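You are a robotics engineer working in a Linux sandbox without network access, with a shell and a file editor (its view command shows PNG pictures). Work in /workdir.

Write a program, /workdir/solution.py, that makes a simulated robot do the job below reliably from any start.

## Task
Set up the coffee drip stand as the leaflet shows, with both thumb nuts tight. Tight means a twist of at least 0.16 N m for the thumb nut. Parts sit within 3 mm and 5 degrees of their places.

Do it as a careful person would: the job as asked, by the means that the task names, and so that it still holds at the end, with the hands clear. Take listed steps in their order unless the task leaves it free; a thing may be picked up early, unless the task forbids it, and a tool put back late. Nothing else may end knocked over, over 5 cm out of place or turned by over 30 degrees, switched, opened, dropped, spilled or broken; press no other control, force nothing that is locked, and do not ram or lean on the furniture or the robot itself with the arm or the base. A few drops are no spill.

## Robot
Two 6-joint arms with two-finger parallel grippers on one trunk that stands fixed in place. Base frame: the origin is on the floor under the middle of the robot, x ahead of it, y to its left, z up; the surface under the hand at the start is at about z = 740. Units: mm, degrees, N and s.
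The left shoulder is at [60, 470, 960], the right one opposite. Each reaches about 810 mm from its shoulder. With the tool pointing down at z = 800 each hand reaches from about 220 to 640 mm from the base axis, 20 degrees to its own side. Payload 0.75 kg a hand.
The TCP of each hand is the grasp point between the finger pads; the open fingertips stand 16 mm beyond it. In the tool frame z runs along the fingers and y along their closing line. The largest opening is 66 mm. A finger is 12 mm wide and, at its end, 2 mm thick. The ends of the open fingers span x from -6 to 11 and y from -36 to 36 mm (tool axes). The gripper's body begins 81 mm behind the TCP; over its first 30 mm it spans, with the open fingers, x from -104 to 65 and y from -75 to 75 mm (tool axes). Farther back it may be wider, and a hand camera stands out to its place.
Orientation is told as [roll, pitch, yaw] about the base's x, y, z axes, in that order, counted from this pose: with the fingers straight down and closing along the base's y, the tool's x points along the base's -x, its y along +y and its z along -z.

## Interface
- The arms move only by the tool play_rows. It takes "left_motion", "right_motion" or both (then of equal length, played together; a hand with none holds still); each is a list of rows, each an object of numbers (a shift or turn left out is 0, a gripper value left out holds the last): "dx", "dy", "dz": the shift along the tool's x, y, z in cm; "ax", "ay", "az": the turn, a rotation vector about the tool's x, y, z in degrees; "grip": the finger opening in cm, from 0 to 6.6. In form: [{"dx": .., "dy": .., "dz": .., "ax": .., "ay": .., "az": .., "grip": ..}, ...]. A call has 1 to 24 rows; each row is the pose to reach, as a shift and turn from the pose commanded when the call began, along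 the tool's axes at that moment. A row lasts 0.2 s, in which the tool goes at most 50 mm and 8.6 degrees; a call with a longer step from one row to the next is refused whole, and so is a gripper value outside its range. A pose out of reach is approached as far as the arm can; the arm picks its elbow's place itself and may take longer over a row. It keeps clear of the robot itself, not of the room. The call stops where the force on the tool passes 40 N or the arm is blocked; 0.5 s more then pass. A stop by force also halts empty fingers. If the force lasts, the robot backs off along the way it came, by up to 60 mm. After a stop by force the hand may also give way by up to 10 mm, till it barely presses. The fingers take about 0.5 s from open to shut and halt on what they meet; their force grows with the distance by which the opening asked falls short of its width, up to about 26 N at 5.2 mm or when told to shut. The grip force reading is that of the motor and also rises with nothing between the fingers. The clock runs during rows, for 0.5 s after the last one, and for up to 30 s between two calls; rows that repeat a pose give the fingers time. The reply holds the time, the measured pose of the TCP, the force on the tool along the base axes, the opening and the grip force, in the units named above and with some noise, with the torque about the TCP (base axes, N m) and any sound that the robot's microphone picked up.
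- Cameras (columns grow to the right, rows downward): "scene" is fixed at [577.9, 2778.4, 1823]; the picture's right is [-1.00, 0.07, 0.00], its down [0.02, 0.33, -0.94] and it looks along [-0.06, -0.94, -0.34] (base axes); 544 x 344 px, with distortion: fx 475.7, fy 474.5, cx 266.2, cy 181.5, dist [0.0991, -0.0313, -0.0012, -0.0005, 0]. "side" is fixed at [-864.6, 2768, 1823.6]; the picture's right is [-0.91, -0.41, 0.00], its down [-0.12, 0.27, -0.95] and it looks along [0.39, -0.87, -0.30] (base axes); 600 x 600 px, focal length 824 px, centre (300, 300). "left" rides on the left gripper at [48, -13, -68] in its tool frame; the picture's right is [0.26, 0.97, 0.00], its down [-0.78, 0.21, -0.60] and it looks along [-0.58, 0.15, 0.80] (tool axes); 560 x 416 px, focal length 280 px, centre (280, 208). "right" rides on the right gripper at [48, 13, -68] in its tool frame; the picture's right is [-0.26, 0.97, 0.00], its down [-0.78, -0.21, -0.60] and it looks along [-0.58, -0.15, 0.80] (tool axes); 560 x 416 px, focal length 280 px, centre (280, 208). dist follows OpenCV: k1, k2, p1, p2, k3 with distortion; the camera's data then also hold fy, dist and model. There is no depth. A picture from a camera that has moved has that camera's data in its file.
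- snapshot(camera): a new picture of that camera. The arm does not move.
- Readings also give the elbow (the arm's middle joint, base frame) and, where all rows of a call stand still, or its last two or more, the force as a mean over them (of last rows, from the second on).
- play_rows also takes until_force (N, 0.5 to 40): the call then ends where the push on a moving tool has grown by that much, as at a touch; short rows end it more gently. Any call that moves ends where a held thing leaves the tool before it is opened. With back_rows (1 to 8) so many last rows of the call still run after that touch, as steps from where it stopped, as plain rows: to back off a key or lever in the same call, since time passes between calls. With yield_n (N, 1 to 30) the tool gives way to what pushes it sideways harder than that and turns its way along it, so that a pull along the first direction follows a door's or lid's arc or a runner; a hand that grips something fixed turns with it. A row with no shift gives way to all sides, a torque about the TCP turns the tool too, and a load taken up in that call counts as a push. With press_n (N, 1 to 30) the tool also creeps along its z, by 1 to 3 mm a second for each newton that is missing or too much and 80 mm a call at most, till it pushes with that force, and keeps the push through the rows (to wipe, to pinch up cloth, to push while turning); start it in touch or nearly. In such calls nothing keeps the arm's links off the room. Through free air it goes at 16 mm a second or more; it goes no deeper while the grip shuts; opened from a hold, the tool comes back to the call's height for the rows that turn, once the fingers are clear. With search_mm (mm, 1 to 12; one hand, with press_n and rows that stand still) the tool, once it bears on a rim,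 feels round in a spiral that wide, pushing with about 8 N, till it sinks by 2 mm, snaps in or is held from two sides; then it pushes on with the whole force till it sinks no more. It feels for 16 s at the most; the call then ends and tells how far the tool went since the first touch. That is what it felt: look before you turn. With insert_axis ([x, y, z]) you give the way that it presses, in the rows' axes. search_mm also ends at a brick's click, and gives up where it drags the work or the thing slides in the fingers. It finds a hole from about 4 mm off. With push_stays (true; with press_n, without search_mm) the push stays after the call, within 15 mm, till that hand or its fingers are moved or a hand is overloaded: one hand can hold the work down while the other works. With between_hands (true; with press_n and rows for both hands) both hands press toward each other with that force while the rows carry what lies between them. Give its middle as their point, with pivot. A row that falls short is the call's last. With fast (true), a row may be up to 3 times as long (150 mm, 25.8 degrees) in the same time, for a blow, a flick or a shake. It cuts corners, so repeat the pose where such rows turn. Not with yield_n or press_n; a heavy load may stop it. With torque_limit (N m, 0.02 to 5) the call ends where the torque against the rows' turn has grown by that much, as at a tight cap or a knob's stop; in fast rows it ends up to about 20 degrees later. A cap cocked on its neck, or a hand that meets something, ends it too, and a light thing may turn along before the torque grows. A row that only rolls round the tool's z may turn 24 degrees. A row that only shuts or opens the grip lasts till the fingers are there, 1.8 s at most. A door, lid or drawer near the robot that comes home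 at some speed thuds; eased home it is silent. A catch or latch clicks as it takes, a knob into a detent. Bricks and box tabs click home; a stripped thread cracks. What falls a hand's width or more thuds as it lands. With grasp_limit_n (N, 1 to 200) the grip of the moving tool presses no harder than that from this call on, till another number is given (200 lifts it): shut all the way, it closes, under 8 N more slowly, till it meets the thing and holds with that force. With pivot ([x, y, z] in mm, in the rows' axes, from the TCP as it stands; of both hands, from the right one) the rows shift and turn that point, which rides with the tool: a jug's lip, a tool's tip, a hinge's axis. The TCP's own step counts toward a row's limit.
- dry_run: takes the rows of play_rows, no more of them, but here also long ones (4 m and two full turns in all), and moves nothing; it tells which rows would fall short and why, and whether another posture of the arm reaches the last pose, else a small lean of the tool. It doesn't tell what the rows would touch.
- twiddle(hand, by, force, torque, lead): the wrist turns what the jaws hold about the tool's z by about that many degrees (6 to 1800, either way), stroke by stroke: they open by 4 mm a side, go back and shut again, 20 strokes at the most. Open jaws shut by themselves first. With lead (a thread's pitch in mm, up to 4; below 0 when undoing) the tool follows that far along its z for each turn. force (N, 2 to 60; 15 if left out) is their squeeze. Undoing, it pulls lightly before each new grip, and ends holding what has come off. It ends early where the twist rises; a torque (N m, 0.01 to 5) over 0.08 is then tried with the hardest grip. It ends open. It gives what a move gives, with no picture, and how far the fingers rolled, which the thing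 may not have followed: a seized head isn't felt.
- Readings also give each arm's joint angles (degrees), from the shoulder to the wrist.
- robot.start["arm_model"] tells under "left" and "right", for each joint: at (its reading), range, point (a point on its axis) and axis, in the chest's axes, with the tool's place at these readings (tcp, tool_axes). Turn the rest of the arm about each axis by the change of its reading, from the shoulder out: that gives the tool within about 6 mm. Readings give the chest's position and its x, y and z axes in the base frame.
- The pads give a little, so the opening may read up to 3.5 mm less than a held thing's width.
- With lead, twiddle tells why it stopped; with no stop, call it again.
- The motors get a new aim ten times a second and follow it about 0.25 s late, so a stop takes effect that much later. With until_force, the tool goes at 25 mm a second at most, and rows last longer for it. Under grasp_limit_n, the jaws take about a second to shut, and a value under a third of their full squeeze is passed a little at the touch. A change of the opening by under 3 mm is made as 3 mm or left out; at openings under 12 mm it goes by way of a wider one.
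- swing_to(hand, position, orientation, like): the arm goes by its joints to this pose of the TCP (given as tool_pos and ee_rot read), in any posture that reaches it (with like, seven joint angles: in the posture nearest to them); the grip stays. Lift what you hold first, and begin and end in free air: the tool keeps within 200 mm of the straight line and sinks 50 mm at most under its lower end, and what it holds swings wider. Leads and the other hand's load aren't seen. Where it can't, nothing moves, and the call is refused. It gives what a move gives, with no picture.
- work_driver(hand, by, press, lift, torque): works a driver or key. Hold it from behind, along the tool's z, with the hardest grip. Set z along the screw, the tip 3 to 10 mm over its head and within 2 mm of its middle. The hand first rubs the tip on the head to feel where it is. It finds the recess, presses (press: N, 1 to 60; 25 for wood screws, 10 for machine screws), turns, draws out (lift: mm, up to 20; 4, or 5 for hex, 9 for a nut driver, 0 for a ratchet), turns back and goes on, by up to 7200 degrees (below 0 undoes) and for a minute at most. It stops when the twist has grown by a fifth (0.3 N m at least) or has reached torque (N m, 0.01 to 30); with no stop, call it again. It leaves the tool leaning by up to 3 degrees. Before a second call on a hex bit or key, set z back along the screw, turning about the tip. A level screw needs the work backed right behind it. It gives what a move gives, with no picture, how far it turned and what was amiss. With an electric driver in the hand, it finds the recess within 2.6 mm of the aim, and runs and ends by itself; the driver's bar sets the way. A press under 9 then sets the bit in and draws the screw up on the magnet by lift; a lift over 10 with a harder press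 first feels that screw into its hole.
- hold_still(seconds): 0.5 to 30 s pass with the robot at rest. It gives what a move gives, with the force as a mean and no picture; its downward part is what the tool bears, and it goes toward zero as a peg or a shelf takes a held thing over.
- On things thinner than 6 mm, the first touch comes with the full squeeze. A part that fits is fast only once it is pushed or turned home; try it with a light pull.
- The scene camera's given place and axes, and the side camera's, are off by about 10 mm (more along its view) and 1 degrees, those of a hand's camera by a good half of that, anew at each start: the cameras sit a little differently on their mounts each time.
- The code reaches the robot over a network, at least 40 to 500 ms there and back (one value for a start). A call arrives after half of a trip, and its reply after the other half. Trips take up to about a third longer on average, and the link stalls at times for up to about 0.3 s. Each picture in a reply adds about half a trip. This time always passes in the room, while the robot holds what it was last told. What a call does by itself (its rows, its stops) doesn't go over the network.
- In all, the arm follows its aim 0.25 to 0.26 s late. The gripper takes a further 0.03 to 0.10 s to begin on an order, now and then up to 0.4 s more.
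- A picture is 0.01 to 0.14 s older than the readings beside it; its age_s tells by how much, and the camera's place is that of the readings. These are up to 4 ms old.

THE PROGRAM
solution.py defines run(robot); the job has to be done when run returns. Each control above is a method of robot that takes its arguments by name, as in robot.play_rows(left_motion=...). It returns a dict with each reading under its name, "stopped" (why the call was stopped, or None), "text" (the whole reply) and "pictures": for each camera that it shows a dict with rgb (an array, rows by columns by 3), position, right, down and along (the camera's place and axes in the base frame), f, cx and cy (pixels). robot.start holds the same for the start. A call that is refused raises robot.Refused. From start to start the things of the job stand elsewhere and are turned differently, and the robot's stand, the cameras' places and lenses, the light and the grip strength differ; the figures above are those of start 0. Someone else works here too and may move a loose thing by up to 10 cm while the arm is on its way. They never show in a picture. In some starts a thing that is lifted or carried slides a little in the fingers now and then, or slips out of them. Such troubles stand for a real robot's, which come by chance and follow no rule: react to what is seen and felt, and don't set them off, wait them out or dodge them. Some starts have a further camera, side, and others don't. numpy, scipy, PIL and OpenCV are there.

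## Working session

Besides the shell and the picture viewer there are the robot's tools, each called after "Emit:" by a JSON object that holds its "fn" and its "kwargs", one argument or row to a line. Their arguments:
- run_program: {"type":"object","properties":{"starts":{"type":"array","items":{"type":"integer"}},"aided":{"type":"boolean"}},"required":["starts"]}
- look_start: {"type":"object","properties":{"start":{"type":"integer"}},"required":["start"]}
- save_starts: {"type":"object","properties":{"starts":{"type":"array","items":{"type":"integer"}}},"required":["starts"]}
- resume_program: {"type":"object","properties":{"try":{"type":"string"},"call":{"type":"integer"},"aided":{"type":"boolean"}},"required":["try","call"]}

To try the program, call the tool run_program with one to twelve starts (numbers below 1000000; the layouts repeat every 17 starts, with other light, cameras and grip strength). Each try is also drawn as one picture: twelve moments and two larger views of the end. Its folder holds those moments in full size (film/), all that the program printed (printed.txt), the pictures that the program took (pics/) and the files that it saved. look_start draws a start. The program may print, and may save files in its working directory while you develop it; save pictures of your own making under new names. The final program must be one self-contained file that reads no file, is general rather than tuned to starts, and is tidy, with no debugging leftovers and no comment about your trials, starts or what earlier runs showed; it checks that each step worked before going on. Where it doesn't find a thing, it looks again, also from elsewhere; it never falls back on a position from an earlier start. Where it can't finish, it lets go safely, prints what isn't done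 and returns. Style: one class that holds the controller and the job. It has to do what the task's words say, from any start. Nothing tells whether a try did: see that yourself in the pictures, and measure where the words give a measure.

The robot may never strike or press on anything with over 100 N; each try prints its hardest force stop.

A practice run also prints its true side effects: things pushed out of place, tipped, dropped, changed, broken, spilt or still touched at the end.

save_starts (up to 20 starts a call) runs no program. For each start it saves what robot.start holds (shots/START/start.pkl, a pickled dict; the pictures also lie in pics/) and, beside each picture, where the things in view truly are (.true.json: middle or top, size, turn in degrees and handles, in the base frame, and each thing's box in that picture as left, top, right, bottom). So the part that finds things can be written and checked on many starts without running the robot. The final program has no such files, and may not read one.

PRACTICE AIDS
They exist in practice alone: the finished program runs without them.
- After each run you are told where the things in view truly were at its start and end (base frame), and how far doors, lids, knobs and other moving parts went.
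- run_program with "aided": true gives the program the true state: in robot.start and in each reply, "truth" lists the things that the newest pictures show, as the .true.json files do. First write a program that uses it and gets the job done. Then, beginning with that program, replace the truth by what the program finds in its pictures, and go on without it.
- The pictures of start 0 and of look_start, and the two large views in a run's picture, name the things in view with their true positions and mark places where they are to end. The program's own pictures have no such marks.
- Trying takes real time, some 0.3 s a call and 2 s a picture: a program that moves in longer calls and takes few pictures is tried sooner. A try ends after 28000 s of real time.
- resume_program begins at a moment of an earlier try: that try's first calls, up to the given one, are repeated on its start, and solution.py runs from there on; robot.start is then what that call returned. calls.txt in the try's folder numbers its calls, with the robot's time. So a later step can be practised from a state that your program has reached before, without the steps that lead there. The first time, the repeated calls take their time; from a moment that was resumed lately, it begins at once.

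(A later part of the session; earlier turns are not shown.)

```bash
cd /workdir && ls src dev && wc -l src/*.py && cat build.sh && cat src/a_geometry.py src/b_shapes.py
```

```text
dev:
ba.py
cols.py
data.py
dims.py
ed.py
ev.py
ex1.py
ex2.py
ex3.py
ex4.py
exlib.py
fing.py
flag.py
fric.py
full.py
hook1.py
hook2.py
hook3.py
hook4.py
hook5.py
hook6.py
joints.py
kfit.py
kin0.py
lib.py
logged.py
moved.py
nuts.py
par.sh
plan_view.py
plot.py
qual.py
refit.py
shapes0.py
show.py
t1.py
t10.py
t11.py
t2.py
t3.py
t4.py
t5.py
t6.py
t7.py
t8.py
t9.py
tiles.py
tiles2.py
tools.py
trace.py
tru.py
vis0.py

src:
a_geometry.py
b_shapes.py
c_pictures.py
d_finding.py
e_consts.py
f_class.py
g_filter.py
h_motion.py
i_survey.py
j_planning.py
k_seats.py
l_handling.py
z_run.py
  172 src/a_geometry.py
  160 src/b_shapes.py
  229 src/c_pictures.py
  131 src/d_finding.py
  179 src/e_consts.py
   25 src/f_class.py
  175 src/g_filter.py
   80 src/h_motion.py
  155 src/i_survey.py
   69 src/j_planning.py
  146 src/k_seats.py
  292 src/l_handling.py
    2 src/z_run.py
 1815 total
#!/bin/bash
# usage: build.sh [hook files...]
cd /workdir; cat src/[a-y]_*.py > solution.py
if [ $# -eq 0 ]; then cat src/z_run.py >> solution.py; else for f in "$@"; do cat $f >> solution.py; done; fi
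python3 -c "import ast;ast.parse(open('/workdir/solution.py').read())" && wc -l solution.py
"""Sets up the coffee drip stand with two arms, guided by the hand cameras.

The parts' shapes are matched to the edges in the pictures. One Kalman filter keeps the poses of all
parts together with the errors of both arms. Grips are planned against that map, and every step is
checked by sight and by the arm's readings. Lengths are in mm, angles in radians.
"""
from types import SimpleNamespace as Record

import cv2
import numpy as np
from scipy.optimize import linear_sum_assignment
from scipy.spatial.transform import Rotation

DEG = np.pi / 180
X, Y, Z = range(3)
UP = np.array([0., 0., 1.])


# ---------------------------------------------------------------- rigid motions

def norm(v):
    return np.linalg.norm(v, axis=-1)


def unit(v):
    return v / (norm(v)[..., None] + 1e-12)


def ramp(value, low, high):
    return np.clip((value - low) / (high - low), 0, 1)


def turn(axis, angle):
    """Rotation matrices about a coordinate axis."""
    R = np.zeros(np.shape(angle) + (3, 3))
    i, j = (axis + 1) % 3, (axis + 2) % 3
    R[..., axis, axis] = 1
    R[..., i, i] = R[..., j, j] = np.cos(angle)
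    R[..., j, i] = np.sin(angle)
    R[..., i, j] = -np.sin(angle)
    return R


def pose(p=(0, 0, 0), R=np.eye(3)):
    T = np.zeros(np.broadcast_shapes(np.shape(p)[:-1], np.shape(R)[:-2]) + (4, 4))
    T[..., :3, :3], T[..., :3, 3], T[..., 3, 3] = R, p, 1
    return T


def spin(angle):
    return pose(R=turn(Z, angle))


def inv(T):
    R = np.swapaxes(T[..., :3, :3], -1, -2)
    return pose(-(R @ T[..., :3, 3:])[..., 0], R)


def carry(T, points):
    return points @ np.swapaxes(T[..., :3, :3], -1, -2) + (T[:3, 3] if T.ndim == 2 else T[..., None, :3, 3])


def shifted(T, shift):
    return pose(T[..., :3, 3] + shift, T[..., :3, :3])


def nudge(T, twist):
    """Shifts a pose and turns it about its own origin, both along the outer axes."""
    return pose(T[:3, 3] + twist[..., :3], Rotation.from_rotvec(twist[..., 3:]).as_matrix() @ T[:3, :3])


def delta(A, B):
    """The twist that nudges B to A."""
    return np.r_[A[:3, 3] - B[:3, 3], Rotation.from_matrix(A[:3, :3] @ B[:3, :3].T).as_rotvec()]


def lever(offset):
    """Maps a twist to the same motion told about a point that lies offset farther."""
    A = np.eye(6)
    A[:3, 3:] = np.cross(np.eye(3), offset).T
    return A


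def axes_of(T):
    return np.kron(np.eye(2), T[:3, :3])


def spread(shift, angle):
    """Standard deviations of a twist, from mm and degrees."""
    return np.r_[np.ones(3) * shift, np.ones(3) * angle * DEG]


def tilt_of(T):
    return np.arccos(np.clip(T[..., 2, 2], -1, 1))


def levelled(T):
    """The pose set upright by the shortest turn."""
    return nudge(T, np.r_[0, 0, 0, unit(np.cross(T[:3, Z], UP)) * tilt_of(T)])


# ---------------------------------------------------------------- the arms

UPPER_ARM, FOREARM, HAND = np.array([59.55, 0, 300]), 300., 199.8
DOWN = np.diag([-1., 1, -1])
JOINT_LOW = np.array([-170, -100, 21, -150, 12, -165]) * DEG
JOINT_HIGH = np.array([170, 69, 170, 150, 124, 165]) * DEG


def shoulder(side):
    return np.array([60, 470 * side, 960.])


def chain(side, q):
    """Tool pose, joint axes and points on them. side is +1 for the left arm and -1 for the right."""
    q = np.moveaxis(q, -1, 0)
    R1 = turn(Z, -side * q[0])
    R2 = R1 @ turn(Y, q[1])
    R3 = R2 @ turn(Y, q[2])
    R4 = R3 @ turn(Z, -side * q[3])
    R5 = R4 @ turn(Y, q[4])
    elbow = shoulder(side) + R2 @ UPPER_ARM
    wrist = elbow + FOREARM * R3[..., Z]
    tool = pose(wrist + HAND * R5[..., Z], R5 @ turn(Z, -side * q[5]))
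    axes = [-side * R1[..., Z], R1[..., Y], R1[..., Y], -side * R3[..., Z], R4[..., Y], -side * R5[..., Z]]
    points = np.broadcast_arrays(shoulder(side), shoulder(side), elbow, wrist, wrist, wrist)
    return tool, np.stack(axes, -2), np.stack(points, -2)


def forward(side, q):
    return chain(side, q)[0]


def jacobian(side, q):
    tool, axes, points = chain(side, q)
    return np.c_[np.cross(axes, tool[:3, 3] - points), axes].T


def backward(side, T):
    """Joint angles with the elbow up. A pose out of reach gives a straight arm pointing to it."""
    x, y, z = np.moveaxis(T[..., :3, 3] - HAND * T[..., :3, Z] - shoulder(side), -1, 0)
    upper, crank = norm(UPPER_ARM), np.arctan2(UPPER_ARM[X], UPPER_ARM[Z])
    bend = np.arccos(np.clip((x * x + y * y + z * z - upper ** 2 - FOREARM ** 2) / (2 * upper * FOREARM), -1, 1))
    heading = np.arctan2(y, x)
    lean = np.arctan2(np.hypot(x, y), z) - np.arctan2(FOREARM * np.sin(bend), upper + FOREARM * np.cos(bend)) - crank
    M = turn(Y, -lean - bend - crank) @ turn(Z, -heading) @ T[..., :3, :3]
    return np.stack([-side * heading, lean, bend + crank, -side * np.arctan2(M[..., 1, 2], M[..., 0, 2]),
                     tilt_of(M), -side * np.arctan2(M[..., 2, 1], -M[..., 2, 0])], -1)


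def sagging(side, q):
    """Rough torque of the arm's own weight on each joint, N m."""
    tool, axes, points = chain(side, q)
    elbow, wrist = points[..., 2, :], points[..., 3, :]
    masses = [((shoulder(side) + elbow) / 2, .8, 2), ((elbow + wrist) / 2, .8, 3), (wrist + 90 * tool[..., :3, Z], .9, 6)]
    return sum((np.cross(at[..., None, :] - points, -.00981 * kg * UP) * axes).sum(-1) * (np.arange(6) < joints)
               for at, kg, joints in masses)


def read_tool(reply, name):
    return pose(reply[name + '_tool_pos'], Rotation.from_euler('xyz', reply[name + '_ee_rot'], True).as_matrix() @ DOWN)


def read_joints(reply, name, side):
    """The joint readings, sharpened with the finer reading of the tool's place."""
    q = np.delete(reply[name + '_joint angles'], 2) * DEG
    noise = spread(.1, .04)
    J = jacobian(side, q) / noise[:, None]
    miss = delta(read_tool(reply, name), forward(side, q)) / noise
    return q + np.linalg.solve(J.T @ J + np.eye(6) / (.05 * DEG) ** 2, J.T @ miss)


# ---------------------------------------------------------------- shapes

GROUND, WOOD, BLACK, STEEL, TEAL, DEEP, BRASS, RED, GREY, BROWN, SHADE, SLOT, SHINY, BORE, SLATE, SOOT = range(16)
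# Each stuff's brightness, red over green and green over blue, and then how much these vary.
COLOURS, SHADINGS = np.hsplit(np.array([
    [.84, .05, .12, .14, .02, .04], [.67, .18, .28, .13, .05, .07], [.26, .06, .12, .10, .05, .07],
    [.56, .04, .07, .27, .04, .05], [.44, -.10, .18, .12, .08, .05], [.17, -.70, .03, .08, .30, .05],
    [.60, .24, .70, .22, .07, .30], [.43, .75, .40, .12, .20, .25], [.53, .05, .13, .12, .03, .05],
    [.31, .38, .52, .07, .07, .12], [.35, .25, .45, .10, .05, .12], [.18, .10, .20, .09, .20, .30],
    [.72, .06, .14, .20, .03, .05], [.36, .08, .10, .11, .04, .05], [.35, .05, .09, .07, .05, .07],
    [.18, .12, .21, .09, .07, .14]]), 2)
# The upright faces of a box are darker than its top.
FLANKS = np.array([{WOOD: SHADE, SLATE: SOOT}.get(stuff, stuff) for stuff in range(len(COLOURS))])


def block(x, y, low, high, stuff=SLATE, at=(0, 0)):
    return [(at[0] - x, at[0] + x, at[1] - y, at[1] + y, low, high, stuff)]


def walls(x, y, thick, low, high, stuff, at=(0, 0)):
    half = thick / 2
    return [b for s in (-1, 1) for b in block(half, y, low, high, stuff, (at[0] + s * (x - half), at[1]))
            + block(x - thick, half, low, high, stuff, (at[0], at[1] + s * (y - half)))]


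def make_shape(blocks=(), lathes=(), holes=()):
    """A body made of boxes and of profiles (radius, height, stuff) turned about upright axes."""
    blocks = np.array(blocks, float).reshape(-1, 7)
    cones = np.array([(x, y, *a[:2], *b) for x, y, line in lathes for a, b in zip(line, line[1:])], float).reshape(-1, 7)
    points, tangents = [], []
    for box in blocks:
        for k in range(3):
            i, j = (k + 1) % 3, (k + 2) % 3
            count = int((box[2 * k + 1] - box[2 * k]) / 3)
            for u in box[2 * i:2 * i + 2]:
                for v in box[2 * j:2 * j + 2]:
                    edge = np.empty((count, 3))
                    edge[:, k] = np.linspace(*box[2 * k:2 * k + 2], 2 * count + 1)[1::2]
                    edge[:, i], edge[:, j] = u, v
                    points.append(edge)
                    tangents.append(np.tile(np.eye(3)[k], (count, 1)))
    for x, y, line in lathes:
        for r, z, *_ in line:
            if r > 0:
                ring = turn(Z, np.linspace(0, 2 * np.pi, int(max(16, 2.5 * r)), endpoint=False))
                points.append([x, y, z] + r * ring[..., X])
                tangents.append(ring[..., Y])
    points = np.concatenate(points)
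    low, high = points.min(0), points.max(0)
    middle = (low + high) / 2
    sway = np.array([1, 1, len(blocks) > 0]) / norm(np.cross(np.eye(3)[:, None], points - middle)).max(1)
    return Record(blocks=blocks, lathes=lathes, cones=cones, holes=holes, points=points, tangents=np.concatenate(tangents),
                  low=low, high=high, middle=middle, radius=norm(points - middle).max() + 1, sway=sway)


def turned(*line):
    return make_shape(lathes=[(0, 0, line)])


CUP_Y, POST_Y = 52.1, 130.2
BRIDGE_HOLES = [(0, 0, 6)] + [(0, s * y, r) for s in (-1, 1) for y, r in ((CUP_Y, 20.6), (POST_Y, 3.7))]
SHAPES = dict(
    base=make_shape(block(59.2, 149.2, 0, 18, WOOD) + walls(49.5, 102.7, 3.45, 18, 23, SLATE)
                    + walls(12.9, 12.9, 4.3, 18, 41.2, SLATE, (0, -POST_Y)) + walls(12.9, 12.9, 4.3, 18, 41.2, SLATE, (0, POST_Y))),
    pan=make_shape(block(42.3, 95.5, 0, 4) + walls(44.9, 98.1, 2.6, 0, 17.6, SLATE)),
    grid=make_shape(block(40.7, 93.8, 12.8, 14.2, STEEL) + block(15.3, 2.4, 14.2, 35.6, GREY)
                    + [b for k in range(1, 8) for x in (-19, 19) for y in (-12 * k, 12 * k)
                       for b in block(14.6, 1.8, 14.2, 14.25, SLOT, (x, y))],
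                    [(0, y, [(28.8, 14.2), (28.8, 17, SHINY), (26.2, 17, SHINY), (26.2, 14.2, SHINY)]) for y in (-CUP_Y, CUP_Y)]),
    beaker=turned((0, 0), (23.1, 0, TEAL), (28.8, 75, TEAL), (26, 75, TEAL), (20, 4, DEEP), (0, 4, DEEP)),
    post=make_shape(block(7.6, 7.6, 0, 130), [(0, 0, [(2.9, 130), (2.9, 153.7, STEEL), (0, 153.7, STEEL)])]),
    holder=make_shape(walls(13.4, 13.4, 4.6, 0, 19.6, GREY)),
    bridge=make_shape(block(29, 148.2, .2, 11.8, WOOD), holes=BRIDGE_HOLES,
                      lathes=[(x, y, [(r, .2), (r, 11.8, SHADE if r > 10 else SLOT)]) for x, y, r in BRIDGE_HOLES]),
    nut=turned((3.35, 0), (7.3, 0, BRASS), (7.3, 5.8, BRASS), (13.65, 5.8, BRASS), (13.65, 14.9, BRASS), (3.35, 14.9, BRASS), (3.35, 0, SLOT)),
    cup=turned((0, 0), (18.8, 0, SHINY), (18.8, 15.9, SHINY), (28, 15.9, SHINY), (28, 57.9, SHINY), (26, 57.9, STEEL),
               (26, 18.5, BORE), (0, 18.5, STEEL)),
    disc=turned((0, 0), (24, 0, STEEL), (24, 2.2, STEEL), (3, 2.2, STEEL), (3, 22.7, STEEL), (6.9, 22.7, RED),
                (6.9, 37.5, RED), (0, 37.5, RED)),
    lid=turned((0, 0), (24, 0, BLACK), (24, 6, BLACK), (29.1, 6, BLACK), (29.1, 7.4, BLACK), (22.2, 11.3, BLACK),
               (9, 11.3, BLACK), (9, 24, WOOD), (7.4, 25.7, WOOD), (0, 25.7, WOOD)),
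    brush=turned((0, 0), (5, 0, BRASS), (5, 30.8, BRASS), (8.9, 30.8, BROWN), (8.9, 74.5, BROWN), (6.1, 77.9, BROWN), (0, 77.9, BROWN)),
    stand=turned((11.9, 0), (11.9, 21, GREY), (6.2, 21, GREY), (6.2, 0, GREY)))
# What some parts stand in at the start, and the shapes of both together.
HOLDERS = dict(post='holder', brush='stand')
IN_HOLDER = {kind: make_shape([*SHAPES[kind].blocks, *SHAPES[holder].blocks], [*SHAPES[kind].lathes, *SHAPES[holder].lathes])
             for kind, holder in HOLDERS.items()}


def outline(shape, eye):
    """Points and tangents of all edges, with the silhouettes of the turned parts as seen from eye."""
    points, tangents = [shape.points], [shape.tangents]
    for x, y, r0, z0, r1, z1, _ in shape.cones:
        count = int(abs(z1 - z0) / 2)
        if count:
            radius = r0 + (r1 - r0) * (eye[Z] - z0) / (z1 - z0)
            half = np.arccos(np.clip(radius / (np.hypot(eye[X] - x, eye[Y] - y) + 1e-9), -1, 1))
            for out in turn(Z, np.arctan2(eye[Y] - y, eye[X] - x) + np.array([-half, half]))[..., X]:
                a, b = [x, y, z0] + r0 * out, [x, y, z1] + r1 * out
                points.append(np.linspace(a, b, 2 * count + 1)[1::2])
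                tangents.append(np.tile(unit(b - a), (count, 1)))
    return np.concatenate(points), np.concatenate(tangents)


def cast(shape, eye, rays):
    """How far each ray goes before it meets the shape, and the stuff that it meets."""
    ranges, stuffs, tops = [], [], shape.blocks[:, 6].astype(int)
    dx, dy, dz = rays.T[:, :, None]
    with np.errstate(all='ignore'):
        near, far = -np.inf, np.inf
        for k, d in enumerate((dx, dy, dz)):
            a, b = (shape.blocks[:, 2 * k] - eye[k]) / d, (shape.blocks[:, 2 * k + 1] - eye[k]) / d
            near, far = np.maximum(near, np.minimum(a, b)), np.minimum(far, np.maximum(a, b))
        hit = (near < far) & (near > 0)
        for x, y, r in shape.holes:
            hit &= np.hypot(eye[X] + near * dx - x, eye[Y] + near * dy - y) > r
        ranges.append(np.where(hit, near, np.inf))
        stuffs.append(np.where(near == b, tops, FLANKS[tops]))
        x, y, r0, z0, r1, z1, stuff = shape.cones.T
        flat, x, y = z0 == z1, eye[X] - x, eye[Y] - y
        slope = (r1 - r0) / np.where(flat, 1, z1 - z0)
        r = r0 + slope * (eye[Z] - z0)
        a, b = dx * dx + dy * dy - (slope * dz) ** 2, x * dx + y * dy - r * slope * dz
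        root = np.sqrt(b * b - a * (x * x + y * y - r * r))
        for sign in (-1, 1):
            t = np.where(flat, (z0 - eye[Z]) / dz, (sign * root - b) / a)
            z, out = eye[Z] + t * dz, np.hypot(x + t * dx, y + t * dy)
            hit = np.where(flat, (out - r0) * (out - r1) <= 0, (z - z0) * (z - z1) <= 0) & (t > 0)
            ranges.append(np.where(hit, t, np.inf))
            stuffs.append(np.broadcast_to(stuff.astype(int), hit.shape))
    ranges = np.concatenate(ranges, 1)
    return ranges.min(1), np.concatenate(stuffs, 1)[np.arange(len(rays)), ranges.argmin(1)]


def trace(bodies, eye, rays):
    """Range, stuff and number of the body that each ray meets first. bodies are pairs of shape and pose."""
    far, stuff, who = np.full(len(rays), np.inf), np.full(len(rays), GROUND), np.full(len(rays), -1)
    for k, (shape, T) in enumerate(bodies):
        middle = carry(T, shape.middle) - eye
        i = np.flatnonzero(middle @ middle - (rays @ middle) ** 2 < shape.radius ** 2)
        if len(i):
            t, met = cast(shape, carry(inv(T), eye), rays[i] @ T[:3, :3])
            first = t < far[i]
            far[i[first]], stuff[i[first]], who[i[first]] = t[first], met[first], k
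    return far, stuff, who


def distance(shape, points):
    """Distance of points in the shape's own frame from it; below zero inside its boxes."""
    gap = np.full(len(points), np.inf)
    for box in shape.blocks[shape.blocks[:, 6] != SLOT]:
        out = np.maximum(box[0:6:2] - points, points - box[1:6:2])
        gap = np.minimum(gap, norm(np.maximum(out, 0)) + np.minimum(out.max(1), 0))
    for x, y, r0, z0, r1, z1, _ in shape.cones:
        r, z = np.hypot(points[:, X] - x, points[:, Y] - y) - r0, points[:, Z] - z0
        along = np.clip((r * (r1 - r0) + z * (z1 - z0)) / ((r1 - r0) ** 2 + (z1 - z0) ** 2), 0, 1)
        gap = np.minimum(gap, np.hypot(r - along * (r1 - r0), z - along * (z1 - z0)))
    return gap
```

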